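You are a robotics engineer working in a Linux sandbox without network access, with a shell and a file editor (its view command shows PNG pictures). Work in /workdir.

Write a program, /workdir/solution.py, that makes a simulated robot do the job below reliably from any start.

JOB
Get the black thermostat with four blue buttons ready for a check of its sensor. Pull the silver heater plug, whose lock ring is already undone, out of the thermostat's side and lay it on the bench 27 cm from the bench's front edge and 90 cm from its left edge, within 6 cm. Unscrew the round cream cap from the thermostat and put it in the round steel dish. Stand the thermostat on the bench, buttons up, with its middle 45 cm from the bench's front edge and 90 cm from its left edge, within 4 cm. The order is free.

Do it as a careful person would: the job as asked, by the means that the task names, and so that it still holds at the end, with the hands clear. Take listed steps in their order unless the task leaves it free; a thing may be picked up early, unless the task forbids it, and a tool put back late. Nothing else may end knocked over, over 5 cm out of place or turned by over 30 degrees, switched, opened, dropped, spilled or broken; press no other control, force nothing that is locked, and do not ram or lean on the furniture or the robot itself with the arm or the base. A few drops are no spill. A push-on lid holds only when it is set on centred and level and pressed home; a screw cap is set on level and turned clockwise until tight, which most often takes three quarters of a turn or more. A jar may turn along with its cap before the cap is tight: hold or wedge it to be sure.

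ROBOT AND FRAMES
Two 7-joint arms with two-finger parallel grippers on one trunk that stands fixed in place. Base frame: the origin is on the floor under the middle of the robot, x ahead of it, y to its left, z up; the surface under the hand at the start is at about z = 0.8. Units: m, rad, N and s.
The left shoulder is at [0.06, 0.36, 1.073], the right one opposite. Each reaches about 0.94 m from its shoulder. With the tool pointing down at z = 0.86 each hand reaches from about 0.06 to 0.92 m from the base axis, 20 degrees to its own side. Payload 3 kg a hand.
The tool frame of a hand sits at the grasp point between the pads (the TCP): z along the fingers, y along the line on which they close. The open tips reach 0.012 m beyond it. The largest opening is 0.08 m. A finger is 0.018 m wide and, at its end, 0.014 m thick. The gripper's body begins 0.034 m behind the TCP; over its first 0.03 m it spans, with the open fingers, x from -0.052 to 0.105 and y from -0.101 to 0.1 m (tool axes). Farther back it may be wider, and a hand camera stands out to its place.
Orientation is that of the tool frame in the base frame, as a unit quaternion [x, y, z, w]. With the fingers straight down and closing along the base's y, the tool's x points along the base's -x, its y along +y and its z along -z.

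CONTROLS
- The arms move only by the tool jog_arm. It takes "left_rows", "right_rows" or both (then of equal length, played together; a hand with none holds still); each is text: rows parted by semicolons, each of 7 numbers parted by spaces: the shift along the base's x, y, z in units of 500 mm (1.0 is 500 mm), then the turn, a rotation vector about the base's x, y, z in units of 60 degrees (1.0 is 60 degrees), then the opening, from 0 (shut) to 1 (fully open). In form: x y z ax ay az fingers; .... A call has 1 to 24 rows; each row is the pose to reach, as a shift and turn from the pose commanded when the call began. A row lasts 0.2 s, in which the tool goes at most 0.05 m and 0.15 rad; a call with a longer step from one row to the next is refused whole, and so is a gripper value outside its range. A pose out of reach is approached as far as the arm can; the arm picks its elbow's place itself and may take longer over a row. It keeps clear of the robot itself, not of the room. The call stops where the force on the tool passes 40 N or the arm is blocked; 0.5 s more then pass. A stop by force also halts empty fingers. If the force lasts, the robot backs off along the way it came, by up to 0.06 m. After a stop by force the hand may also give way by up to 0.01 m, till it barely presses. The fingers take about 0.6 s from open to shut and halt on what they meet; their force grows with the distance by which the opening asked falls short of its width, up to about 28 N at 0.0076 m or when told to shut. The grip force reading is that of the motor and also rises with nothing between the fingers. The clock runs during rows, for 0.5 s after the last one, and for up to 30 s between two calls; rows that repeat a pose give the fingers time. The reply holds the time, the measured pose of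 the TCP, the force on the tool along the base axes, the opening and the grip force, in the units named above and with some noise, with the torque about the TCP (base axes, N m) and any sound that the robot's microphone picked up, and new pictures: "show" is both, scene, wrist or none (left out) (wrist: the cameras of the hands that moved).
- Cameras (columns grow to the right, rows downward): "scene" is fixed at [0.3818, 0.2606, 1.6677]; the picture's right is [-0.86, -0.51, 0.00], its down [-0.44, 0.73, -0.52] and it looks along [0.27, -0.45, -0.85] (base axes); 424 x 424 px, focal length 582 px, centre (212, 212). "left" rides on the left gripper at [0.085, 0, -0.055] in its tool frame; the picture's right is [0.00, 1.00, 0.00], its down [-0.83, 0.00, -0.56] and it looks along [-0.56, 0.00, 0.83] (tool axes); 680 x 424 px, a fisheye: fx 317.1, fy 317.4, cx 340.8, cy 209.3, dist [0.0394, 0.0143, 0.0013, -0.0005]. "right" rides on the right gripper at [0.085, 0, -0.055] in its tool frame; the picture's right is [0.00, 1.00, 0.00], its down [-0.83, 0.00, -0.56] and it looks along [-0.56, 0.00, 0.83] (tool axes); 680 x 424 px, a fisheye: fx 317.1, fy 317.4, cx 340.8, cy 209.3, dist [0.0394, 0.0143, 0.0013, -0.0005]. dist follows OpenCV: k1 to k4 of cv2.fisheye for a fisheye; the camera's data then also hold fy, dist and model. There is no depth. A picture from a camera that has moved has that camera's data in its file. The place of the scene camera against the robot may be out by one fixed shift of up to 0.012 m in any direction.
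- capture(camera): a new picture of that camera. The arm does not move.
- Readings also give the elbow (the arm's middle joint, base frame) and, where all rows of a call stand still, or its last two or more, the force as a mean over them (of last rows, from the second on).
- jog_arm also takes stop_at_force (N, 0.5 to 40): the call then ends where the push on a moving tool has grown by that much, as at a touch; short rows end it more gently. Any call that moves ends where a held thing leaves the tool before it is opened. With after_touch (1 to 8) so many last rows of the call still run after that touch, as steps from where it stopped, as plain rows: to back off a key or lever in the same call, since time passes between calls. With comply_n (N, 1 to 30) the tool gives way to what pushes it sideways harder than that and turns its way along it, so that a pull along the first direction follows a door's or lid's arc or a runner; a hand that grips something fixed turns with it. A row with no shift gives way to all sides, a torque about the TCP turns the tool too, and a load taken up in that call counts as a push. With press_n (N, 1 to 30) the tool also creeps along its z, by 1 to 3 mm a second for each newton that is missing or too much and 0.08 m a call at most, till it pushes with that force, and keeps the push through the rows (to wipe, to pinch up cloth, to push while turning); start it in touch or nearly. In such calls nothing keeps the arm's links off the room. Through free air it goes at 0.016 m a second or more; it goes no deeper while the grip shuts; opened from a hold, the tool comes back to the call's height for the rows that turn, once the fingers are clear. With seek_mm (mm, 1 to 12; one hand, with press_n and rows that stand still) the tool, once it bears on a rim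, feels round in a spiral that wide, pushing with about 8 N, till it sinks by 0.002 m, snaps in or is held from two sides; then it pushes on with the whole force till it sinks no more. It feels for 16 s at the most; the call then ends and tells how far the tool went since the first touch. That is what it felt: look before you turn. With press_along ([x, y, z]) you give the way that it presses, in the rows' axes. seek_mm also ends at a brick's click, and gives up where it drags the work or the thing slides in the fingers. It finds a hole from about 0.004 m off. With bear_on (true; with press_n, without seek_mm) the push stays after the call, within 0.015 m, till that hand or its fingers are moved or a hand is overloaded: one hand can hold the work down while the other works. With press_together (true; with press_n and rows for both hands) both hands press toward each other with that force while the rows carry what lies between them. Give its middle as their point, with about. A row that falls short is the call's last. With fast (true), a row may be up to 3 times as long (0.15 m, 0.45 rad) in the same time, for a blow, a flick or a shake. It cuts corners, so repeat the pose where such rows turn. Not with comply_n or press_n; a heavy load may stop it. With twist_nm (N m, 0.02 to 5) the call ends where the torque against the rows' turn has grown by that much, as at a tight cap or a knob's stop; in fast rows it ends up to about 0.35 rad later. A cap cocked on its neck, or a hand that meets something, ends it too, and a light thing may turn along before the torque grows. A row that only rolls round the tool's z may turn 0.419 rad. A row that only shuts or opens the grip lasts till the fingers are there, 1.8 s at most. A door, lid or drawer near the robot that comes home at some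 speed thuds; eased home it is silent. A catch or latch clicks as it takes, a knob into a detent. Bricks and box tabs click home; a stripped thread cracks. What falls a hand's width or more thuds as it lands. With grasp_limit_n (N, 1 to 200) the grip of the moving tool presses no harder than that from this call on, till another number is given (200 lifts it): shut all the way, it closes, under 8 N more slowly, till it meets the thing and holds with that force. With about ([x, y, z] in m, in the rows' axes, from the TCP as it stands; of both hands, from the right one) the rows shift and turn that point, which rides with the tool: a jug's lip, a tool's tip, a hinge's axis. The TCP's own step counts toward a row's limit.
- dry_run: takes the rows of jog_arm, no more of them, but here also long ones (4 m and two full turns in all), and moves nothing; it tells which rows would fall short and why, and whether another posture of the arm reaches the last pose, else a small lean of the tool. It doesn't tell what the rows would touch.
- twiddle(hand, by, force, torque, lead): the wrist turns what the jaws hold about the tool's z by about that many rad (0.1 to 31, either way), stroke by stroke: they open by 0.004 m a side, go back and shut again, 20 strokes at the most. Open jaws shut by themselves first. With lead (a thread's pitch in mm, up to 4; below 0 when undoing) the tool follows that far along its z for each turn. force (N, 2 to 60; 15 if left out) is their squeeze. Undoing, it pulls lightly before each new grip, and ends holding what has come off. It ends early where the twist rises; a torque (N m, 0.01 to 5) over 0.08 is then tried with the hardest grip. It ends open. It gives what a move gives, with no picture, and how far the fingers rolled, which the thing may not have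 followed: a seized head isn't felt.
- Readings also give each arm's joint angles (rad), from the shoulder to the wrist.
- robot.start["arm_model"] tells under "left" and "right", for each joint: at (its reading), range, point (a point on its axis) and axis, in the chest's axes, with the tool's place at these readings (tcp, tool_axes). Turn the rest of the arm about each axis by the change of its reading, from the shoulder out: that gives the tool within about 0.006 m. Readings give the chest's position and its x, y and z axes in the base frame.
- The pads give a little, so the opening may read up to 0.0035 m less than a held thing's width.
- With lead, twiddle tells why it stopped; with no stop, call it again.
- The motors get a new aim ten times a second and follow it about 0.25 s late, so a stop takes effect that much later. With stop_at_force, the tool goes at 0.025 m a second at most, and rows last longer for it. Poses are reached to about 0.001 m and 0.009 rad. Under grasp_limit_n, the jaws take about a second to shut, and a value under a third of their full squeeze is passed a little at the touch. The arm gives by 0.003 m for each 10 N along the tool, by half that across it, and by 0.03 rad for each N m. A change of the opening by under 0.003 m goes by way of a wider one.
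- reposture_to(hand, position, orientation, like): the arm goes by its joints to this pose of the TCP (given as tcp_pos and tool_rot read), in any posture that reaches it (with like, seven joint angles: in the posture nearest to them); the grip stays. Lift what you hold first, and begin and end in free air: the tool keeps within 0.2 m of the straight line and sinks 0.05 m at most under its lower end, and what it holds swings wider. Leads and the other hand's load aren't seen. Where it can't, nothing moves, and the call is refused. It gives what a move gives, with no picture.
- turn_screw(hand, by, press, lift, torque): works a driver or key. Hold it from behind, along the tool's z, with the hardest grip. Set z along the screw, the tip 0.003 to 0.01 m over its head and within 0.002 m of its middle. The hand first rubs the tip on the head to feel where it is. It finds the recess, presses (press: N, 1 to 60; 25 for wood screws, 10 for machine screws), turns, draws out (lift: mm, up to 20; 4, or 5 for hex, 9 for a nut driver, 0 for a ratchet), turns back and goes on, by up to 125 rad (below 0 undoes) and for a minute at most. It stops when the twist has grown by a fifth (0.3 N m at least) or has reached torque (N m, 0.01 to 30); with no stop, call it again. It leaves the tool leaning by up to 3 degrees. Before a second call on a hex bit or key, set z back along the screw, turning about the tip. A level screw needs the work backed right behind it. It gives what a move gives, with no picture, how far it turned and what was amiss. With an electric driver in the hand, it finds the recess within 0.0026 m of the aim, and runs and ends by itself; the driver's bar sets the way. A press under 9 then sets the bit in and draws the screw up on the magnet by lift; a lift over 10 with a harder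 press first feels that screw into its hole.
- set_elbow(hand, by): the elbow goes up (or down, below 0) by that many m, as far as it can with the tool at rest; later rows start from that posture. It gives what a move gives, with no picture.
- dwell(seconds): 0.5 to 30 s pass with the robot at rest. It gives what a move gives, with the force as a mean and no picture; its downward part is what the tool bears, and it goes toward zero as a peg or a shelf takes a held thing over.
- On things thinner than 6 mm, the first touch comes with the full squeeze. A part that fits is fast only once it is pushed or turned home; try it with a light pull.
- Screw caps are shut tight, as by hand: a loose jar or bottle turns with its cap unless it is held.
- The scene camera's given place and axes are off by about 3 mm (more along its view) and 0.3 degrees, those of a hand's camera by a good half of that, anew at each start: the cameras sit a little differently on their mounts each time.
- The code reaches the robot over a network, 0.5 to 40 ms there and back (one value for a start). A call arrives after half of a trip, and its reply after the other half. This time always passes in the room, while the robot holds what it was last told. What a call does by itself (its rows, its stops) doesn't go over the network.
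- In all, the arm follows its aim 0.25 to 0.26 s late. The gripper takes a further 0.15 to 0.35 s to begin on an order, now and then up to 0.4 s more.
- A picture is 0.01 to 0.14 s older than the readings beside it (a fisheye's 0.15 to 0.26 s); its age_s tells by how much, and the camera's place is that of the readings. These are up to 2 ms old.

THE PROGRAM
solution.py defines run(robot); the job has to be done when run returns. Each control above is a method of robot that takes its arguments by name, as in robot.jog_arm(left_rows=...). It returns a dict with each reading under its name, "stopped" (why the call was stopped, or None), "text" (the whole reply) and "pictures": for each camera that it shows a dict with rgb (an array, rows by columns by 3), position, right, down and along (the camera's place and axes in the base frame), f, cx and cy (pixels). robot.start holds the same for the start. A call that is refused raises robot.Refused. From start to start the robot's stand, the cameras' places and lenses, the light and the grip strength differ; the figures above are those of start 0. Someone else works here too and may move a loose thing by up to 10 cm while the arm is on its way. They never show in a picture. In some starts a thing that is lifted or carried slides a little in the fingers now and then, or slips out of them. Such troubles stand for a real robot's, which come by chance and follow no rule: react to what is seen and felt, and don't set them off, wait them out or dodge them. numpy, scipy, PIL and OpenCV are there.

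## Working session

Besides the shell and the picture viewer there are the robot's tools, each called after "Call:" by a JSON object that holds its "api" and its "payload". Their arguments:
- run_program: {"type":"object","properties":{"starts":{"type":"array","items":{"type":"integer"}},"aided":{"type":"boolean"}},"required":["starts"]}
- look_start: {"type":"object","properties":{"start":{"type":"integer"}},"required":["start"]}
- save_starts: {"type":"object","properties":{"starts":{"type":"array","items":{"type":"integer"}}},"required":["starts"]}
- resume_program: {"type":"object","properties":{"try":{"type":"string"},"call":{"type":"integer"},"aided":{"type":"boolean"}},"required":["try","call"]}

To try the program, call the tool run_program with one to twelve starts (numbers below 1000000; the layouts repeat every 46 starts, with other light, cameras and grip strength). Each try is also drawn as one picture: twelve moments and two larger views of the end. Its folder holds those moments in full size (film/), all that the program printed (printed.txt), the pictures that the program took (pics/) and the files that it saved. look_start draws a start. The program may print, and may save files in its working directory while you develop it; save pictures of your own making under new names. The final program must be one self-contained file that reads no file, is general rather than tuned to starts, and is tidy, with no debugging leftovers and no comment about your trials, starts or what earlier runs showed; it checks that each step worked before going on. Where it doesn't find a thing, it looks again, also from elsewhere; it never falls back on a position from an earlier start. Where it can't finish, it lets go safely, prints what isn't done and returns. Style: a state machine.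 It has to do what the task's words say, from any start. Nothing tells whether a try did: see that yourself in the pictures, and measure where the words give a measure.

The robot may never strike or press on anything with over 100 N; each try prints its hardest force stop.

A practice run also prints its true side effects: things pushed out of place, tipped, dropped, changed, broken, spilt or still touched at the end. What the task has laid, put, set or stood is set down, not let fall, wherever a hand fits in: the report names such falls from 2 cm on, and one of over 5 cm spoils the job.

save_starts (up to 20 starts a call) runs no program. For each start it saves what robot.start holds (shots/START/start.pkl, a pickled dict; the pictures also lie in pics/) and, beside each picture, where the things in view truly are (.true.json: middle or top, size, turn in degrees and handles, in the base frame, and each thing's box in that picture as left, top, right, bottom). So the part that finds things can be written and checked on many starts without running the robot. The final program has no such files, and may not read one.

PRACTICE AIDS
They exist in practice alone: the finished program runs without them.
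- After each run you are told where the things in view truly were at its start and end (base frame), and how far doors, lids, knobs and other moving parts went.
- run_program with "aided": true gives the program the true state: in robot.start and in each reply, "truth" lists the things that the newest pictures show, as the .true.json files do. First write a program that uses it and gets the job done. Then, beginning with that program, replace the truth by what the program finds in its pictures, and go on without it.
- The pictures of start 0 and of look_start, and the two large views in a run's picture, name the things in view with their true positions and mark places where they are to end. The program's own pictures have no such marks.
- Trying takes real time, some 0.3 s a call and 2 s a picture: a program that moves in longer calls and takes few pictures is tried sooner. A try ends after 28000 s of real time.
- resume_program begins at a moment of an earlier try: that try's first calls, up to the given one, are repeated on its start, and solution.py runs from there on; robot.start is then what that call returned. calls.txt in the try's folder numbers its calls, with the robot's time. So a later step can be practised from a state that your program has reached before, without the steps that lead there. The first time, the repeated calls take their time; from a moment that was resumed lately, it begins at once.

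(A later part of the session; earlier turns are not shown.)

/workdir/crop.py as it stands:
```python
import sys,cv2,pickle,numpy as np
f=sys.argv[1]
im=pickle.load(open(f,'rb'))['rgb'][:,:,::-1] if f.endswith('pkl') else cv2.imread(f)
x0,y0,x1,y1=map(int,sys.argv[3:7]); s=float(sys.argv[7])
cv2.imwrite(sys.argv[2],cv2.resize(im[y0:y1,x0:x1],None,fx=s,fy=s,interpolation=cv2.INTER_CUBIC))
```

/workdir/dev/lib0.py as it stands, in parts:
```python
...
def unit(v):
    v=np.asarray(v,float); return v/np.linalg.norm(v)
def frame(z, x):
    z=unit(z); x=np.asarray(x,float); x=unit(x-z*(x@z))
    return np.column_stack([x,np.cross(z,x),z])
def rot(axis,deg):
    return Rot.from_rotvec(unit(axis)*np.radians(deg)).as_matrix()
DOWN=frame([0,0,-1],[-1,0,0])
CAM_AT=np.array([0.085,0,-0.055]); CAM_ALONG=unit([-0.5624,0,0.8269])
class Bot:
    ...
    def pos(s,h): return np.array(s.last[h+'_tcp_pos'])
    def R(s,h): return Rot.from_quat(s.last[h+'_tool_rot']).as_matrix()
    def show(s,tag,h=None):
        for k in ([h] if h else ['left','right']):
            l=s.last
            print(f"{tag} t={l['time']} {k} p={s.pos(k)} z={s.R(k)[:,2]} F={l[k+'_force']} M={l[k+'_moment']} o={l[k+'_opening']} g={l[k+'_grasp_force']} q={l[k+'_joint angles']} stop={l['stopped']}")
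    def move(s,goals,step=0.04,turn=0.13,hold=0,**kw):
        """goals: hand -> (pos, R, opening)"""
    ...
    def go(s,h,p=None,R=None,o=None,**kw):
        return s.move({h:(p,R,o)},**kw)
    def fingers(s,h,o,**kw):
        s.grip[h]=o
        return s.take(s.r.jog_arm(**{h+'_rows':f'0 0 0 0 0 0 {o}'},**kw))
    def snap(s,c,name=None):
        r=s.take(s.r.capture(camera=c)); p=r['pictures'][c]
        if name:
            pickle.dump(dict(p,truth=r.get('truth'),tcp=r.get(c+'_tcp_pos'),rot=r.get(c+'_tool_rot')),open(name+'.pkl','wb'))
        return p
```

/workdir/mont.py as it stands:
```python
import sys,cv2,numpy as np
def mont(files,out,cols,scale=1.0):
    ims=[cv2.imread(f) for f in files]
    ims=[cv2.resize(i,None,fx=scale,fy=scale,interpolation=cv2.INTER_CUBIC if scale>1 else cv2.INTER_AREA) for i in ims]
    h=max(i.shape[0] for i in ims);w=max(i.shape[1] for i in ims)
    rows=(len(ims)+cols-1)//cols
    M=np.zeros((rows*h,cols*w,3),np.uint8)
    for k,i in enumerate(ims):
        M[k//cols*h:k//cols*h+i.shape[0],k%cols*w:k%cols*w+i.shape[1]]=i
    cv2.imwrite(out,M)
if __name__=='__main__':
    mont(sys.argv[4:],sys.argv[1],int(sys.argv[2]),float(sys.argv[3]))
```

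View /workdir/v/a.png

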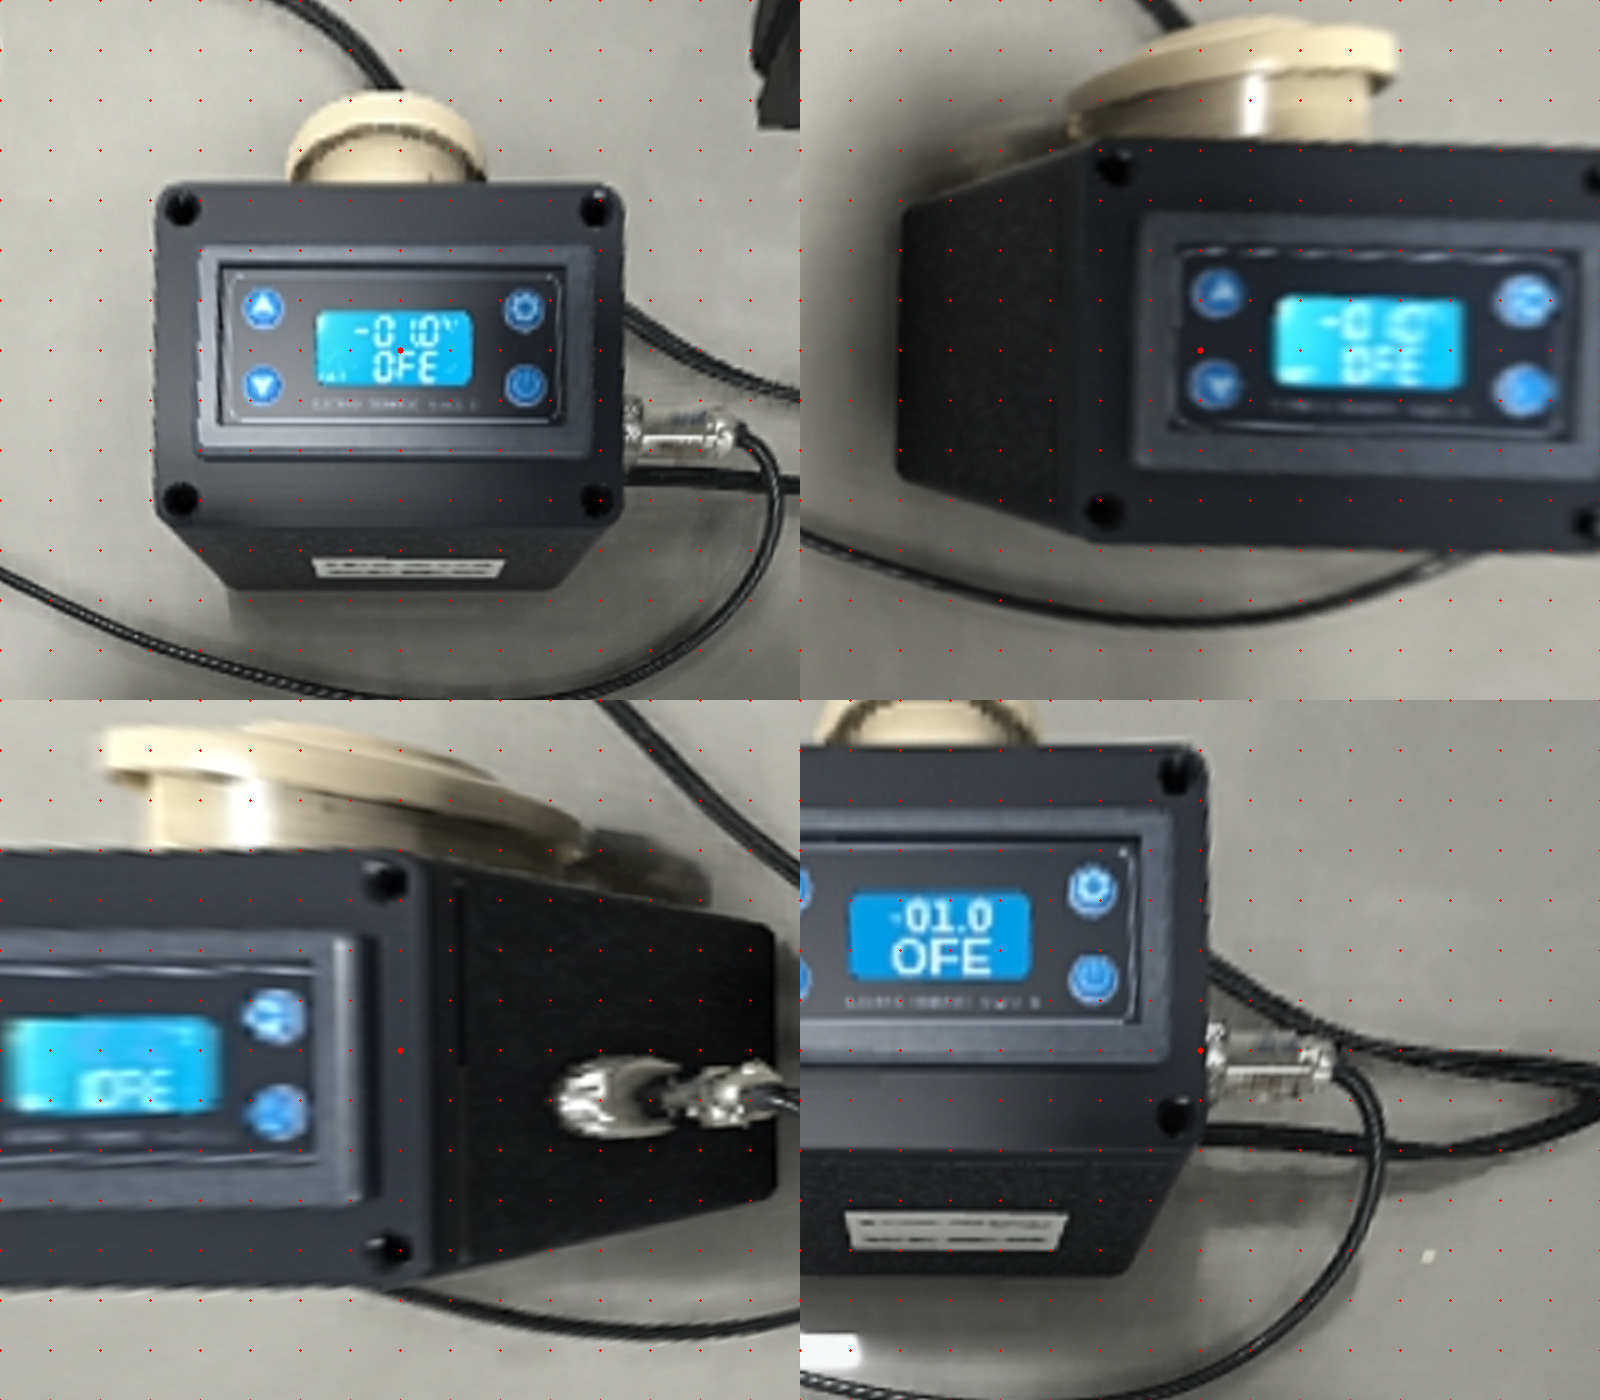

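```bash
cd /workdir; cat >> dev/lib0.py <<'E'

def tpose(b):
    t=b.truth['thermostat']; return np.array(t['centre'][:2]+[0.8]), rot([0,0,1],t['yaw']+90)
def endgrip(c,T,side,tilt,Y=0.037,Z=0.040,X=0.0):
    a=np.radians(tilt)
    return c+T@[X,side*Y,Z], T@frame([0,-side*np.sin(a),-np.cos(a)],[0,side,0])
def tr(b,*names):
    for n in names:
        t=b.truth.get(n)
        if t: print('   truth',n,{k:t[k] for k in t if k in('centre','yaw','tilt','foot_top_z','now')})
E
cat > dev/e2.py <<'E'
def run(robot):
    b=Bot(robot)
    c,T=tpose(b)
    pl,Rl=endgrip(c,T,1,18,Y=0.038)
    pr,Rr=endgrip(c,T,-1,15,Y=0.067,Z=0.034,X=-0.006)
    d=robot.dry_run(left_rows='0.2 -0.2 -0.5 0 0 -1.5 1; 1.0 -0.2 -0.5 0 0 -1.5 1'); print({k:v for k,v in d.items()})
    d=robot.dry_run(left_rows='0.2 -0.2 -0.5 0 0 -1.5 1'); print({k:v for k,v in d.items()})
    b.move({'left':(pl-0.08*Rl[:,2],Rl,1.0),'right':(pr-0.08*Rr[:,2],Rr,0.4)},hold=2); b.show('above')
    b.snap('left','a1'); b.snap('right','a2')
    b.go('left',pl,Rl,stop_at_force=8,hold=2); b.show('down','left')
    b.fingers('left',0); b.show('shut','left'); b.snap('left','a3'); tr(b,'thermostat')
    b.go('right',pr-0.02*Rr[:,2],Rr,hold=2); b.snap('right','a4')
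    b.go('right',pr,Rr,stop_at_force=8,hold=2); b.show('down','right')
    b.fingers('right',0); b.show('shut'); b.snap('right','a5'); b.snap('scene','a6')
    for k in range(1,9):
        b.go('right',pr-T[:,1]*0.003*k,Rr,hold=2); b.show('pull')
    b.snap('right','a7'); tr(b,'thermostat','heater plug')
    g=np.array([0.63,0.0,0.83])
    R2=rot([0,0,1],-110)@Rr
    b.go('right',pr+[-0.03,-0.04,0.005],Rr); b.show('away','right')
    b.fingers('left',1); b.go('left',pl-0.1*Rl[:,2]); b.go('left',[0.55,0.3,1.05])
    b.go('right',[0.63,-0.03,0.835],R2,hold=2); b.show('over','right')
    b.go('right',[0.63,0,0.835],R2,hold=2); b.show('over','right')
    b.go('right',[0.63,0,0.80],stop_at_force=3); b.show('touch','right');b.snap('right','a8'); tr(b,'heater plug')
    b.fingers('right',0.4); b.go('right',b.pos('right')+[0,0,0.1],hold=2); b.snap('right','a9'); tr(b,'heater plug','thermostat')
    b.go('right',[0.55,-0.25,1.05],hold=2); b.snap('scene','a10')
E
cat dev/lib0.py dev/e2.py > solution.py
```

```text
(no output)
```

Call:
{"api": "run_program", "payload": {"starts": [4], "aided": true}}

```text
start 4: the program ran to its end; ended at 39 s after 36 calls; force stops 0; side effects: none; picture: runs/006_start4/film.png
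truly, at the start (base frame, m): heater plug middle [0.714, -0.013, 0.832], turned 104.0 degrees; sensor housing middle [0.762, 0.051, 0.829], slid to 0.0 (shut 0.0, open 0.0); thermostat middle [0.72, 0.05, 0.828], turned -90.0 degrees; fan lock ring middle [0.665, -0.225, 0.808], turned to 360.0 degrees (shut 0.0, open 360.0); fan plug middle [0.666, -0.236, 0.807], turned 11.0 degrees; nut middle [0.508, 0.236, 0.818], turned -40.0 degrees; nut middle [0.498, 0.268, 0.818], turned -70.0 degrees; nut middle [0.472, 0.242, 0.818], turned -90.0 degrees; steel parts dish middle [0.49, 0.25, 0.821], turned -90.0 degrees; heater lock ring middle [0.714, -0.002, 0.832], turned to 360.0 degrees (shut 0.0, open 360.0); heater lead middle [0.695, 0.122, 0.805]; sensor cap middle [0.775, 0.051, 0.829], turned -90.0 degrees; supply lead middle [0.779, -0.009, 0.807]; warming plate middle [0.765, 0.41, 0.808], turned -90.0 degrees; fan lead middle [0.782, -0.432, 0.802]; capacitor middle [0.85, 0.265, 0.807], turned -60.0 degrees
truly, at the end (base frame, m): heater plug middle [0.64, 0.003, 0.807], turned 89.0 degrees; sensor housing middle [0.761, 0.051, 0.829], slid to 0.0 (shut 0.0, open 0.0); thermostat middle [0.719, 0.049, 0.828], turned -89.0 degrees; nut middle [0.498, 0.268, 0.818], turned -70.0 degrees; nut middle [0.508, 0.236, 0.818], turned -40.0 degrees; steel parts dish middle [0.49, 0.25, 0.821], turned -90.0 degrees; nut middle [0.472, 0.242, 0.818], turned -90.0 degrees; fan lock ring middle [0.665, -0.225, 0.808], turned to 360.0 degrees (shut 0.0, open 360.0); fan plug middle [0.666, -0.236, 0.807], turned 11.0 degrees; heater lead middle [0.719, 0.148, 0.803]; down arrow button middle [0.712, 0.074, 0.855], slid to -0.0 (shut 0.0, open 0.001); warming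 plate middle [0.765, 0.41, 0.808], turned -90.0 degrees; up arrow button middle [0.727, 0.074, 0.855], slid to -0.0 (shut 0.0, open 0.001); heater lock ring middle [0.651, 0.003, 0.808], turned to 360.0 degrees (shut 0.0, open 360.0); output socket middle [0.714, 0.001, 0.832], slid to 0.0 (shut 0.0, open 0.0); power button middle [0.713, 0.022, 0.855], slid to -0.0 (shut 0.0, open 0.001)
truly, parts that move: sensor housing slides from 0 (shut) to 0 (open) mm: 0 at the start, 0 to 0 on the way, 0 at the end; fan lock ring turns from 0 (shut) to 360 (open) degrees: 360 at the start, 360 to 360 on the way, 360 at the end; heater lock ring turns from 0 (shut) to 360 (open) degrees: 360 at the start, 360 to 360 on the way, 360 at the end; unit button slides from 0 (shut) to 2 (open) mm: -0 at the start, -0 to -0 on the way, -0 at the end; socket switch turns from -12 (shut) to 12 (open) degrees: 12 at the start, 12 to 12 on the way, 12 at the end; down arrow button slides from 0 (shut) to 1 (open) mm: -0 at the start, -0 to -0 on the way, -0 at the end; up arrow button slides from 0 (shut) to 1 (open) mm: -0 at the start, -0 to -0 on the way, -0 at the end; power button slides from 0 (shut) to 1 (open) mm: -0 at the start, -0 to -0 on the way, -0 at the end
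, -0.03] o=0.0123 g=43.5 q=[0.175, 0.836, 0.305, 1.518, 0.033, 0.719, -1.225] stop=None
pull t=21.1 left p=[0.7189 0.0878 0.8408] z=[ 0.     -0.3102 -0.9507] F=[-0.3, -0.4, 0.9] M=[0.01, -0.05, 0.02] o=0.069 g=44.2 q=[0.103, 0.771, 0.288, 1.613, 0.159, 0.688, -1.388] stop=None
pull t=21.1 right p=[ 0.714  -0.0377  0.834 ] z=[ 0.0038  0.2567 -0.9665] F=[0.0, -0.7, 0.0] M=[0.01, -0.02, -0.01] o=0.0123 g=43.7 q=[0.175, 0.831, 0.302, 1.529, 0.03, 0.707, -1.225] stop=None
pull t=22.2 left p=[0.719  0.0878 0.8408] z=[ 0.     -0.3102 -0.9507] F=[-0.3, 0.3, -0.3] M=[0.09, -0.08, 0.02] o=0.069 g=43.5 q=[0.103, 0.771, 0.286, 1.613, 0.159, 0.688, -1.388] stop=None
pull t=22.2 right p=[ 0.7137 -0.0411  0.834 ] z=[-0.001   0.2594 -0.9658] F=[0.4, 0.3, 0.6] M=[0.0, -0.03, -0.03] o=0.0123 g=43.8 q=[0.166, 0.827, 0.305, 1.538, 0.035, 0.707, -1.229] stop=None
   truth thermostat {'centre': [0.72, 0.049, 0.828], 'yaw': -89.0, 'tilt': 0, 'foot_top_z': [0.8, 0.857]}
   truth heater plug {'centre': [0.714, -0.037, 0.833], 'yaw': 137.0, 'tilt': 90, 'foot_top_z': [0.826, 0.84]}
away t=23.1 right p=[ 0.684  -0.0574  0.8394] z=[-0.001   0.2594 -0.9658] F=[1.1, -0.4, 0.0] M=[-0.01, -0.01, -0.05] o=0.0123 g=44.0 q=[0.127, 0.726, 0.326, 1.712, 0.054, 0.637, -1.246] stop=None
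over t=31.2 right p=[ 0.6296 -0.0292  0.8358] z=[ 0.2445 -0.0868 -0.9658] F=[-0.2, -0.7, 0.4] M=[0.02, 0.03, 0.01] o=0.0123 g=43.6 q=[1.044, 0.679, -0.506, 1.911, 0.197, 0.478, 0.833] stop=None
over t=32.4 right p=[0.6297 0.0001 0.8345] z=[ 0.2438 -0.0898 -0.9657] F=[-0.1, -0.1, 0.1] M=[0.03, 0.0, -0.01] o=0.0123 g=44.2 q=[1.065, 0.719, -0.501, 1.838, 0.195, 0.522, 0.883] stop=None
STOPPED stopped in row 1 (right hand): the force on the tool changed by as much as was asked; the commanded pose now lies on the row's line, as far along as the tool got
touch t=34.2 right p=[0.6297 0.0008 0.8143] z=[ 0.2419 -0.0895 -0.9662] F=[0.3, -0.2, -1.1] M=[-0.01, 0.03, -0.01] o=0.0123 g=44.4 q=[1.047, 0.761, -0.48, 1.824, 0.208, 0.494, 0.883] stop=stopped in row 1 (right hand): the force on the tool changed by as much as was asked; the commanded pose now lies on the row's line, as far along as the tool got
   truth heater plug {'centre': [0.634, -0.001, 0.813], 'yaw': -19.0, 'tilt': 90, 'foot_top_z': [0.806, 0.82]}
   truth heater plug {'centre': [0.64, 0.003, 0.807], 'yaw': 89.0, 'tilt': 92, 'foot_top_z': [0.798, 0.817]}
   truth thermostat {'centre': [0.719, 0.049, 0.828], 'yaw': -89.0, 'tilt': 0, 'foot_top_z': [0.8, 0.857]}
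```

```bash
cd /workdir; D=runs/006_start4; head -22 $D/printed.txt | sed 's/ q=\[[^]]*\]//' | cut -c1-700; for a in a1 a2 a3 a4 a5 a7 a8 a9 ; do python3 crop.py $D/$a.pkl v/$a.png 0 0 680 424 0.8; done;  python3 crop.py $D/a10.pkl v/a10.png 0 0 680 424 0.8; python3 mont.py v/a.png 3 1 v/a{1,2,3,4,5,7,8,9,10}.png
```

```text
{'stopped': None, 'text': 'left hand would fall short: row 2 (row 2: the arm is stretched; short by 0.24 m and 0.0 rad; no clear posture reaches the last pose from here)', 'left hand would fall short': 'row 2 (row 2: the arm is stretched; short by 0.24 m and 0.0 rad; no clear posture reaches the last pose from here)', 'truth': [{'name': 'heater plug', 'centre': [0.714, -0.013, 0.832], 'size': [0.013, 0.014, 0.029], 'yaw': 104.0, 'tilt': 90, 'foot_top_z': [0.826, 0.839]}, {'name': 'sensor housing', 'centre': [0.762, 0.051, 0.829], 'moves': 'slides', 'axis': [1.0, 0.0, 0.0], 'now': 0.0, 'shut_open': [0.0, 0.0]}, {'name': 'thermostat', 'centre': [0.72, 0.05, 0.828], 'size': [0.094, 0.069, 0.057
{'stopped': None, 'text': 'every row is in reach', 'every row is in reach': '', 'truth': [{'name': 'heater plug', 'centre': [0.714, -0.013, 0.832], 'size': [0.013, 0.014, 0.029], 'yaw': 104.0, 'tilt': 90, 'foot_top_z': [0.826, 0.839]}, {'name': 'sensor housing', 'centre': [0.762, 0.051, 0.829], 'moves': 'slides', 'axis': [1.0, 0.0, 0.0], 'now': 0.0, 'shut_open': [0.0, 0.0]}, {'name': 'thermostat', 'centre': [0.72, 0.05, 0.828], 'size': [0.094, 0.069, 0.057], 'yaw': -90.0, 'tilt': 0, 'foot_top_z': [0.8, 0.857]}, {'name': 'fan lock ring', 'centre': [0.665, -0.225, 0.808], 'handles': [[0.665, -0.225, 0.808]], 'moves': 'turns', 'axis': [0.09, -0.99, -0.08], 'pivot': [0.665, -0.22, 0.808], 'now':
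above t=3.6 left p=[0.72   0.1133 0.9155] z=[-0.0002 -0.3073 -0.9516] F=[0.0, -0.4, -0.3] M=[0.04, 0.03, 0.02] o=0.08 g=0.0 stop=None
above t=3.6 right p=[ 0.7138 -0.0375  0.9109] z=[-0.001   0.2594 -0.9658] F=[0.2, -0.4, 0.3] M=[-0.02, 0.01, -0.02] o=0.0316 g=0.1 stop=None
down t=7.8 left p=[0.7189 0.0881 0.8403] z=[-0.0002 -0.3073 -0.9516] F=[-0.2, -0.2, 0.9] M=[0.02, -0.01, 0.01] o=0.08 g=0.0 stop=None
shut t=8.9 left p=[0.719  0.0881 0.8404] z=[-0.0021 -0.3087 -0.9512] F=[-0.4, 0.0, -1.1] M=[0.1, 0.07, -0.03] o=0.069 g=44.3 stop=None
   truth thermostat {'centre': [0.719, 0.05, 0.828], 'yaw': -89.0, 'tilt': 0, 'foot_top_z': [0.8, 0.857]}
down t=12.1 right p=[ 0.7141 -0.0169  0.834 ] z=[ 0.0032  0.2553 -0.9669] F=[-0.1, 0.8, 0.0] M=[0.0, 0.04, -0.06] o=0.0316 g=0.1 stop=None
shut t=13.2 left p=[0.719  0.0881 0.8404] z=[-0.0002 -0.31   -0.9507] F=[0.1, -0.4, 1.2] M=[-0.03, 0.01, 0.0] o=0.069 g=43.8 stop=None
shut t=13.2 right p=[ 0.7139 -0.0171  0.8336] z=[ 0.0056  0.2634 -0.9647] F=[-0.1, 0.1, 0.2] M=[-0.05, 0.02, 0.02] o=0.0122 g=43.8 stop=None
pull t=14.4 left p=[0.7187 0.0865 0.8409] z=[-0.0026 -0.31   -0.9507] F=[1.3, -3.1, -0.6] M=[-0.01, 0.15, 0.08] o=0.069 g=44.1 stop=None
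pull t=14.4 right p=[ 0.7139 -0.0184  0.8338] z=[-0.0056  0.258  -0.9661] F=[-0.4, 3.0, -0.2] M=[0.01, -0.16, 0.05] o=0.0123 g=44.0 stop=None
pull t=15.5 left p=[0.7181 0.0844 0.8406] z=[ 0.0002 -0.31   -0.9507] F=[-0.4, -7.5, 0.4] M=[0.03, -0.06, 0.1] o=0.069 g=44.0 stop=None
pull t=15.5 right p=[ 0.7133 -0.0209  0.8339] z=[ 0.001   0.2567 -0.9665] F=[-0.1, 8.6, 0.4] M=[0.02, 0.06, -0.03] o=0.0123 g=44.1 stop=None
pull t=16.6 left p=[0.7189 0.0879 0.8408] z=[ 0.     -0.3102 -0.9507] F=[-0.9, 0.4, 0.3] M=[0.1, -0.06, 0.02] o=0.069 g=44.1 stop=None
pull t=16.6 right p=[ 0.7149 -0.0297  0.8339] z=[ 0.0035  0.258  -0.9661] F=[-0.3, 0.4, 0.2] M=[-0.01, 0.0, 0.01] o=0.0123 g=44.0 stop=None
pull t=17.7 left p=[0.7189 0.0878 0.8408] z=[ 0.     -0.3102 -0.9507] F=[-0.8, -0.5, 0.5] M=[-0.02, -0.1, 0.01] o=0.069 g=43.7 stop=None
pull t=17.7 right p=[ 0.7143 -0.0282  0.8335] z=[-0.006   0.2607 -0.9654] F=[-0.4, -1.1, 0.2] M=[-0.03, -0.02, 0.04] o=0.0123 g=43.5 stop=None
pull t=18.9 left p=[0.7189 0.0879 0.8408] z=[ 0.     -0.3102 -0.9507] F=[-0.4, 0.8, -0.3] M=[-0.07, -0.06, -0.01] o=0.069 g=44.1 stop=None
pull t=18.9 right p=[ 0.714  -0.0321  0.8344] z=[ 0.0049  0.2567 -0.9665] F=[0.0, -0.5, 0.2] M=[0.01, 0.01, -0.03] o=0.0123 g=44.1 stop=None
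pull t=20.0 left p=[0.7189 0.0878 0.8408] z=[ 0.     -0.3102 -0.9507] F=[-0.1, 0.3, -0.3] M=[0.0, -0.03, -0.01] o=0.069 g=44.4 stop=None
pull t=20.0 right p=[ 0.714  -0.0353  0.834 ] z=[-0.006   0.2607 -0.9654] F=[0.1, 0.9, -0.2] M=[-0.02, -0.01, -0.03] o=0.0123 g=43.5 stop=None
```

View /workdir/v/a.png

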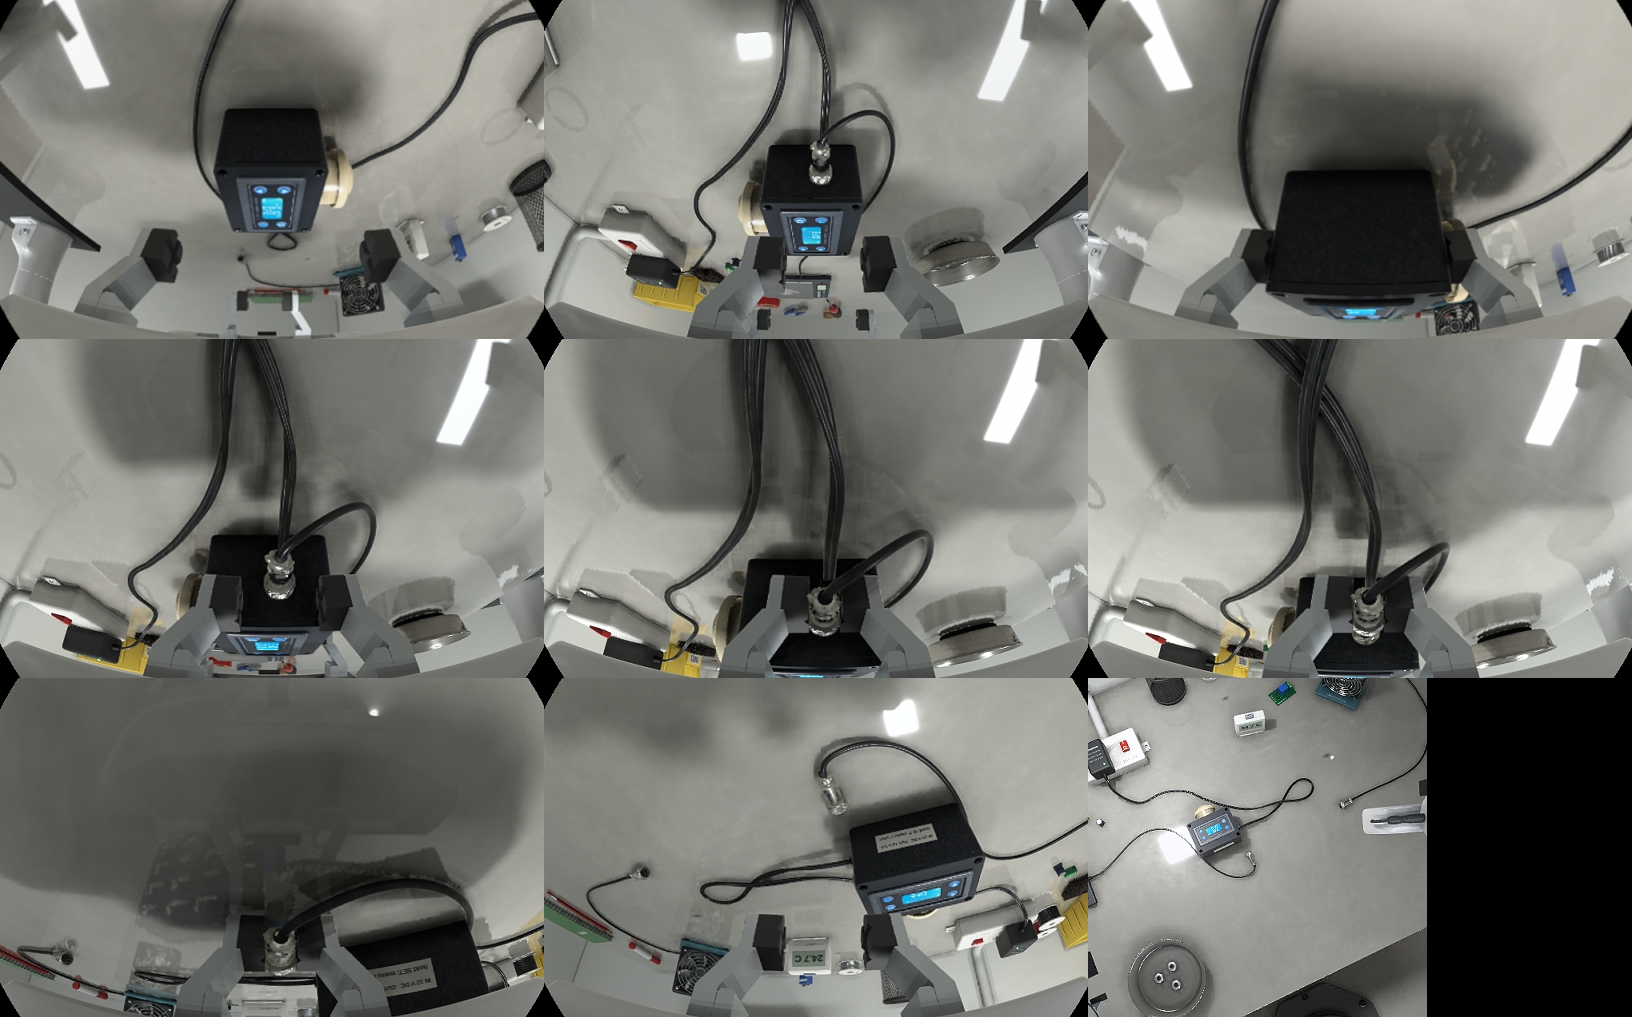

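```bash
cd /workdir; sed -i 's/ q={l\[k+._joint angles.\]} stop={l\[.stopped.\]}"/"/' dev/lib0.py; grep -n 'def show' -A4 dev/lib0.py | tail -1; cat > dev/e3.py <<'E'
def run(robot):
    b=Bot(robot); b.snap('scene')
    c,T=tpose(b)
    pr,Rr=endgrip(c,T,-1,15,Y=0.037)
    b.go('right',pr-0.08*Rr[:,2],Rr,1.0,hold=2)
    b.go('right',pr,Rr,stop_at_force=8,hold=2)
    b.fingers('right',0); b.show('shut','right')
    G=T.T@(b.pos('right')-c), T.T@b.R('right')
    def put(c2,T2,**kw): return b.go('right',c2+T2@G[0],T2@G[1],**kw)
    put(c+[0,0,0.015],T,hold=4); b.show('lift','right')
    def tilted(edge,yaw,beta):
        T2=rot([0,0,1],yaw)@rot([0,1,0],-beta)
        return np.array(edge)-T2@[-0.0345,0,0],T2
    c2,T2=tilted([0.72,0.0,0.815],90,0); put(c2,T2,hold=2); b.snap('scene','a1')
    c2,T2=tilted([0.72,0.0,0.815],90,40); put(c2,T2,hold=2); b.show('present','right'); print(b.last['right_joint angles'])
    b.snap('scene','a2'); tr(b,'thermostat','sensor cap','heater plug')
    cap=lambda X:c2+T2@[X,0.001,0.029]
    print(cap(0.055))
    Rl=T2@frame([-1,0,0],[0,1,0])
    b.go('left',cap(0.15),Rl,1.0,hold=2); b.show('front','left'); print(b.last['left_joint angles']); b.snap('left','a3'); b.snap('scene','a4'); b.snap('right','a5')
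    b.go('left',cap(0.09),Rl,1.0,hold=2); b.snap('left','a6')
    b.go('left',cap(0.056),Rl,1.0,hold=2,stop_at_force=5); b.show('at');  b.snap('left','a7');b.snap('scene','a8')
    b.fingers('left',0); b.show('shut'); b.snap('left','a9')
    for k in range(1,9):
        b.go('left',None,T2@rot([1,0,0],5*k)@T2.T@Rl,hold=2); b.show('turn%d'%k)
    b.snap('scene','a10'); tr(b,'thermostat','sensor cap')
E
cat dev/lib0.py dev/e3.py > solution.py
```

```text
33-    def move(s,goals,step=0.04,turn=0.13,hold=0,**kw):
```

Call:
{"api": "resume_program", "payload": {"try": "runs/006_start4", "call": 36, "aided": true}}

```text
start 4: the program ran to its end; ended at 74 s after 29 calls; force stops 1, the hardest at 54 N; side effects: thermostat tipped; thermostat is still touched; sensor cap is still touched; picture: runs/007_start4/film.png
truly, at the start (base frame, m): heater plug middle [0.714, -0.013, 0.832], turned 104.0 degrees; sensor housing middle [0.762, 0.051, 0.829], slid to 0.0 (shut 0.0, open 0.0); thermostat middle [0.72, 0.05, 0.828], turned -90.0 degrees; fan lock ring middle [0.665, -0.225, 0.808], turned to 360.0 degrees (shut 0.0, open 360.0); fan plug middle [0.666, -0.236, 0.807], turned 11.0 degrees; nut middle [0.508, 0.236, 0.818], turned -40.0 degrees; nut middle [0.498, 0.268, 0.818], turned -70.0 degrees; nut middle [0.472, 0.242, 0.818], turned -90.0 degrees; steel parts dish middle [0.49, 0.25, 0.821], turned -90.0 degrees; heater lock ring middle [0.714, -0.002, 0.832], turned to 360.0 degrees (shut 0.0, open 360.0); heater lead middle [0.695, 0.122, 0.805]; sensor cap middle [0.775, 0.051, 0.829], turned -90.0 degrees; supply lead middle [0.779, -0.009, 0.807]; warming plate middle [0.765, 0.41, 0.808], turned -90.0 degrees; fan lead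 middle [0.782, -0.432, 0.802]; capacitor middle [0.85, 0.265, 0.807], turned -60.0 degrees
truly, at the end (base frame, m): heater plug middle [0.64, 0.001, 0.807], turned 109.0 degrees; sensor housing middle [0.706, 0.025, 0.881], slid to 0.0 (shut 0.0, open 0.0); thermostat middle [0.701, -0.007, 0.856], turned 6.0 degrees; work bench top [0.75, 0.05, 0.8], turned -90.0 degrees; sensor cap middle [0.708, 0.036, 0.889], turned 17.0 degrees; output socket middle [0.747, -0.01, 0.838], slid to 0.0 (shut 0.0, open 0.0); power button middle [0.734, -0.026, 0.862], slid to -0.0 (shut 0.0, open 0.001); settings button middle [0.736, -0.014, 0.871], slid to -0.0 (shut 0.0, open 0.001); up arrow button middle [0.688, -0.019, 0.889], slid to -0.0 (shut 0.0, open 0.001); down arrow button middle [0.686, -0.031, 0.88], slid to -0.0 (shut 0.0, open 0.001); heater lock ring middle [0.65, 0.005, 0.808], turned to 360.0 degrees (shut 0.0, open 360.0); supply lead middle [0.831, 0.041, 0.807]; heater lead middle [0.712, 0.14, 0.803]; unit button middle [0.92, -0.123, 0.858], slid to -0.0 (shut 0.0, open 0.002); room thermometer middle [0.926, -0.125, 0.829], turned -105.0 degrees; fan lock ring middle [0.665, -0.225, 0.808], turned to 360.0 degrees (shut 0.0, open 360.0)
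truly, parts that move: sensor housing slides from 0 (shut) to 0 (open) mm: 0 at the start, 0 to 0 on the way, 0 at the end; fan lock ring turns from 0 (shut) to 360 (open) degrees: 360 at the start, 360 to 360 on the way, 360 at the end; heater lock ring turns from 0 (shut) to 360 (open) degrees: 360 at the start, 360 to 360 on the way, 360 at the end; unit button slides from 0 (shut) to 2 (open) mm: -0 at the start, -0 to -0 on the way, -0 at the end; socket switch turns from -12 (shut) to 12 (open) degrees: 12 at the start, 12 to 12 on the way, 12 at the end; output socket slides from 0 (shut) to 0 (open) mm: 0 at the start, 0 to 0 on the way, 0 at the end; power button slides from 0 (shut) to 1 (open) mm: -0 at the start, -0 to -0 on the way, -0 at the end; settings button slides from 0 (shut) to 1 (open) mm: -0 at the start, -0 to -0 on the way, -0 at the end
 left p=[0.7179 0.049  0.8965] z=[-0.0043 -0.7684 -0.6399] F=[-3.8, 0.6, 1.6] M=[-0.08, -0.58, -0.34] o=0.0451 g=43.1
turn1 t=65.6 right p=[ 0.7571 -0.0008  0.8683] z=[-0.2772  0.6221 -0.7323] F=[3.0, 0.0, -4.5] M=[-0.07, 0.48, 0.18] o=0.0689 g=44.1
turn2 t=66.8 left p=[0.7181 0.0492 0.8964] z=[ 0.0004 -0.7659 -0.6429] F=[-3.8, -0.7, 3.2] M=[-0.17, -0.43, -0.42] o=0.0451 g=42.9
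turn2 t=66.8 right p=[ 0.7574 -0.0003  0.8681] z=[-0.2744  0.6242 -0.7315] F=[4.2, 0.4, -5.0] M=[0.02, 0.35, 0.18] o=0.0689 g=43.8
turn3 t=67.9 left p=[0.7182 0.0491 0.8968] z=[ 0.0084 -0.7668 -0.6418] F=[-5.2, 0.1, 3.6] M=[-0.18, -0.78, -0.2] o=0.0451 g=42.8
turn3 t=67.9 right p=[ 0.7571 -0.0007  0.8681] z=[-0.277   0.6228 -0.7317] F=[5.2, -0.5, -5.1] M=[-0.03, 0.66, -0.02] o=0.0689 g=43.6
turn4 t=69.0 left p=[0.7166 0.0473 0.8976] z=[ 0.0054 -0.7628 -0.6466] F=[-10.3, -1.0, 3.8] M=[-0.19, -1.92, -0.76] o=0.0451 g=43.0
turn4 t=69.0 right p=[ 0.7549 -0.0027  0.8677] z=[-0.31    0.6193 -0.7214] F=[9.2, 1.1, -5.8] M=[-0.11, 2.01, 0.19] o=0.0689 g=43.5
turn5 t=70.3 left p=[0.7133 0.0441 0.8954] z=[ 0.0135 -0.7589 -0.6511] F=[-18.0, -2.9, -0.9] M=[0.29, -3.39, -1.18] o=0.0451 g=42.8
turn5 t=70.3 right p=[ 0.751  -0.0052  0.8632] z=[-0.3466  0.6093 -0.7132] F=[16.7, 2.6, -1.4] M=[-0.4, 3.9, 0.2] o=0.0689 g=43.1
turn6 t=71.7 left p=[0.7094 0.0417 0.8893] z=[ 0.0093 -0.7592 -0.6508] F=[-22.6, -7.1, -10.3] M=[0.64, -4.33, -1.3] o=0.0451 g=42.7
turn6 t=71.7 right p=[ 0.7487 -0.0057  0.8528] z=[-0.3525  0.6155 -0.7049] F=[25.1, 6.9, 14.7] M=[-0.42, 5.45, -0.11] o=0.0695 g=43.3
STOPPED stopped in row 2 (right hand): the force on the tool passed its limit at 54 N (the readings are from after the stop) (hand on the other arm); the commanded pose is now the measured one
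turn7 t=72.5 left p=[0.7089 0.0411 0.8913] z=[ 0.0164 -0.7631 -0.6461] F=[0.3, 0.6, -0.3] M=[0.02, -0.08, 0.0] o=0.0451 g=43.0
turn7 t=72.5 right p=[ 0.7499 -0.0055  0.8525] z=[-0.3527  0.6122 -0.7077] F=[0.4, 0.4, -0.5] M=[-0.04, -0.03, 0.01] o=0.0692 g=43.9
turn8 t=73.8 left p=[0.7051 0.0359 0.8918] z=[ 0.0066 -0.758  -0.6522] F=[-12.5, -1.3, 3.2] M=[0.3, -2.19, -1.01] o=0.0451 g=43.0
turn8 t=73.8 right p=[ 0.7432 -0.0112  0.8508] z=[-0.4046  0.5974 -0.6924] F=[13.7, 1.2, -5.0] M=[-0.54, 2.47, 0.32] o=0.0691 g=44.0
   truth thermostat {'centre': [0.701, -0.007, 0.856], 'yaw': 6.0, 'tilt': 43, 'foot_top_z': [0.798, 0.913]}
   truth sensor cap {'centre': [0.708, 0.036, 0.889], 'yaw': 17.0, 'tilt': 54, 'foot_top_z': [0.858, 0.92]}
```

```bash
cd /workdir; D=runs/007_start4; head -19 $D/printed.txt | cut -c1-200; for a in a1 a2 a3 a4 a5 a7 a8 a9 a10; do python3 crop.py $D/$a.pkl v/$a.png 0 0 680 424 0.9; done; python3 mont.py v/a.png 3 1 v/a{1,2,4,3,5,7,8,9,10}.png
```

```text
shut t=49.2 right p=[0.72   0.0113 0.8406] z=[-0.0026  0.2607 -0.9654] F=[-0.1, -0.8, 0.5] M=[0.09, -0.02, 0.06] o=0.0689 g=44.2
lift t=50.7 right p=[0.7194 0.0114 0.8559] z=[-0.0022  0.258  -0.9661] F=[0.1, 1.0, -1.4] M=[-0.08, 0.05, -0.01] o=0.0689 g=44.1
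present t=55.4 right p=[ 0.758  -0.0006  0.8694] z=[-0.2614  0.6249 -0.7356] F=[-0.8, 1.0, -2.1] M=[-0.01, -0.09, -0.02] o=0.0689 g=43.9
[0.201, 1.131, 0.237, 0.913, 0.56, 1.236, -3.152]
   truth thermostat {'centre': [0.72, 0.008, 0.86], 'yaw': 0.0, 'tilt': 40, 'foot_top_z': [0.816, 0.904]}
   truth sensor cap {'centre': [0.719, 0.05, 0.896], 'yaw': 0.0, 'tilt': 50, 'foot_top_z': [0.873, 0.919]}
   truth heater plug {'centre': [0.64, 0.001, 0.807], 'yaw': 109.0, 'tilt': 92, 'foot_top_z': [0.798, 0.817]}
[0.719  0.0499 0.8947]
front t=59.0 left p=[0.7196 0.1226 0.9558] z=[-0.0063 -0.7649 -0.6441] F=[0.5, 0.3, -0.2] M=[0.02, 0.01, 0.03] o=0.08 g=0.1
[-0.079, 0.588, 0.314, 1.693, 0.897, 0.941, -0.403]
at t=62.7 left p=[0.7183 0.0507 0.8953] z=[ 0.0027 -0.7667 -0.6421] F=[0.1, 0.3, 1.1] M=[0.07, 0.0, 0.01] o=0.08 g=0.0
at t=62.7 right p=[ 0.758  -0.0005  0.8695] z=[-0.2614  0.6249 -0.7356] F=[-0.1, -0.6, -2.1] M=[-0.02, -0.09, -0.01] o=0.0689 g=44.2
shut t=64.5 left p=[0.7184 0.0503 0.8955] z=[ 0.0045 -0.7678 -0.6407] F=[0.1, 0.2, 0.6] M=[0.03, -0.01, 0.03] o=0.0451 g=42.8
shut t=64.5 right p=[ 0.7581 -0.0002  0.869 ] z=[-0.2615  0.6235 -0.7368] F=[0.2, -0.9, -3.1] M=[-0.1, -0.12, 0.01] o=0.0689 g=43.5
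turn1 t=65.6 left p=[0.7179 0.049  0.8965] z=[-0.0043 -0.7684 -0.6399] F=[-3.8, 0.6, 1.6] M=[-0.08, -0.58, -0.34] o=0.0451 g=43.1
turn1 t=65.6 right p=[ 0.7571 -0.0008  0.8683] z=[-0.2772  0.6221 -0.7323] F=[3.0, 0.0, -4.5] M=[-0.07, 0.48, 0.18] o=0.0689 g=44.1
turn2 t=66.8 left p=[0.7181 0.0492 0.8964] z=[ 0.0004 -0.7659 -0.6429] F=[-3.8, -0.7, 3.2] M=[-0.17, -0.43, -0.42] o=0.0451 g=42.9
turn2 t=66.8 right p=[ 0.7574 -0.0003  0.8681] z=[-0.2744  0.6242 -0.7315] F=[4.2, 0.4, -5.0] M=[0.02, 0.35, 0.18] o=0.0689 g=43.8
turn3 t=67.9 left p=[0.7182 0.0491 0.8968] z=[ 0.0084 -0.7668 -0.6418] F=[-5.2, 0.1, 3.6] M=[-0.18, -0.78, -0.2] o=0.0451 g=42.8
```

View /workdir/v/a.png

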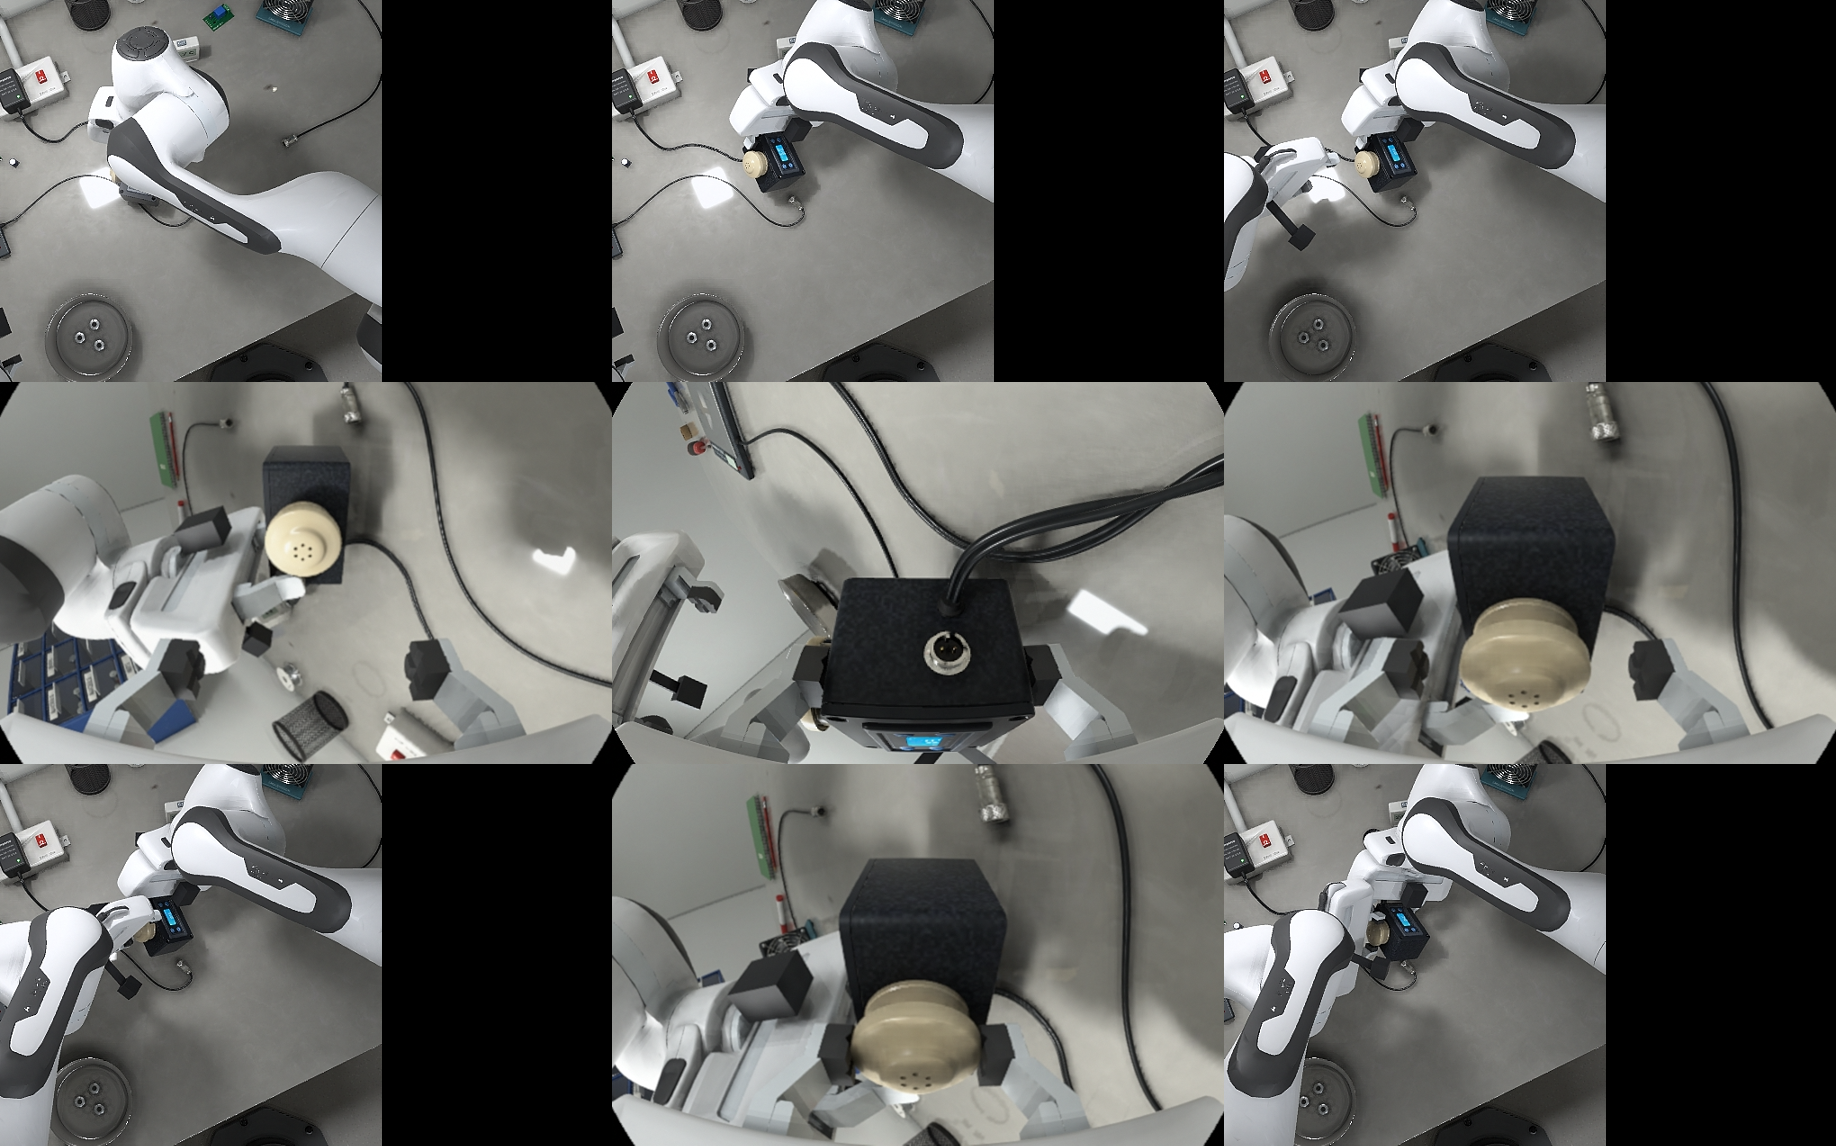

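```bash
cd /workdir; cat >> dev/lib0.py <<'E'
def viewpose(target,dirn,upx,dist):
    a=unit(dirn); x=np.array(upx,float); x=unit(x-a*(x@a))
    R=frame(0.8269*a+0.5624*x,-0.5624*a+0.8269*x)
    return np.asarray(target)-a*dist-R@CAM_AT,R
E
cat > dev/e4.py <<'E'
def run(robot):
    b=Bot(robot)
    P=np.array([0.55,-0.05,1.05])
    p,R=viewpose(P+[0,0,0.04],[0,-1,0],[0,0,-1],0.33)
    b.go('left',[0.55,0.4,1.1]); b.go('left',p,frame(R[:,2],R[:,0]),hold=2); b.show('l','left')
    for k,yaw in enumerate([0,90,-80,45]):
        b.go('right',P,rot([0,0,1],yaw)@DOWN,0.5 if k else 1.0,hold=3); pic=b.snap('left')
        pickle.dump(dict(pic,P=b.pos('right'),R=b.R('right')),open(f'h{k}.pkl','wb'))
E
cat dev/lib0.py dev/e4.py > solution.py
```

```text
(no output)
```

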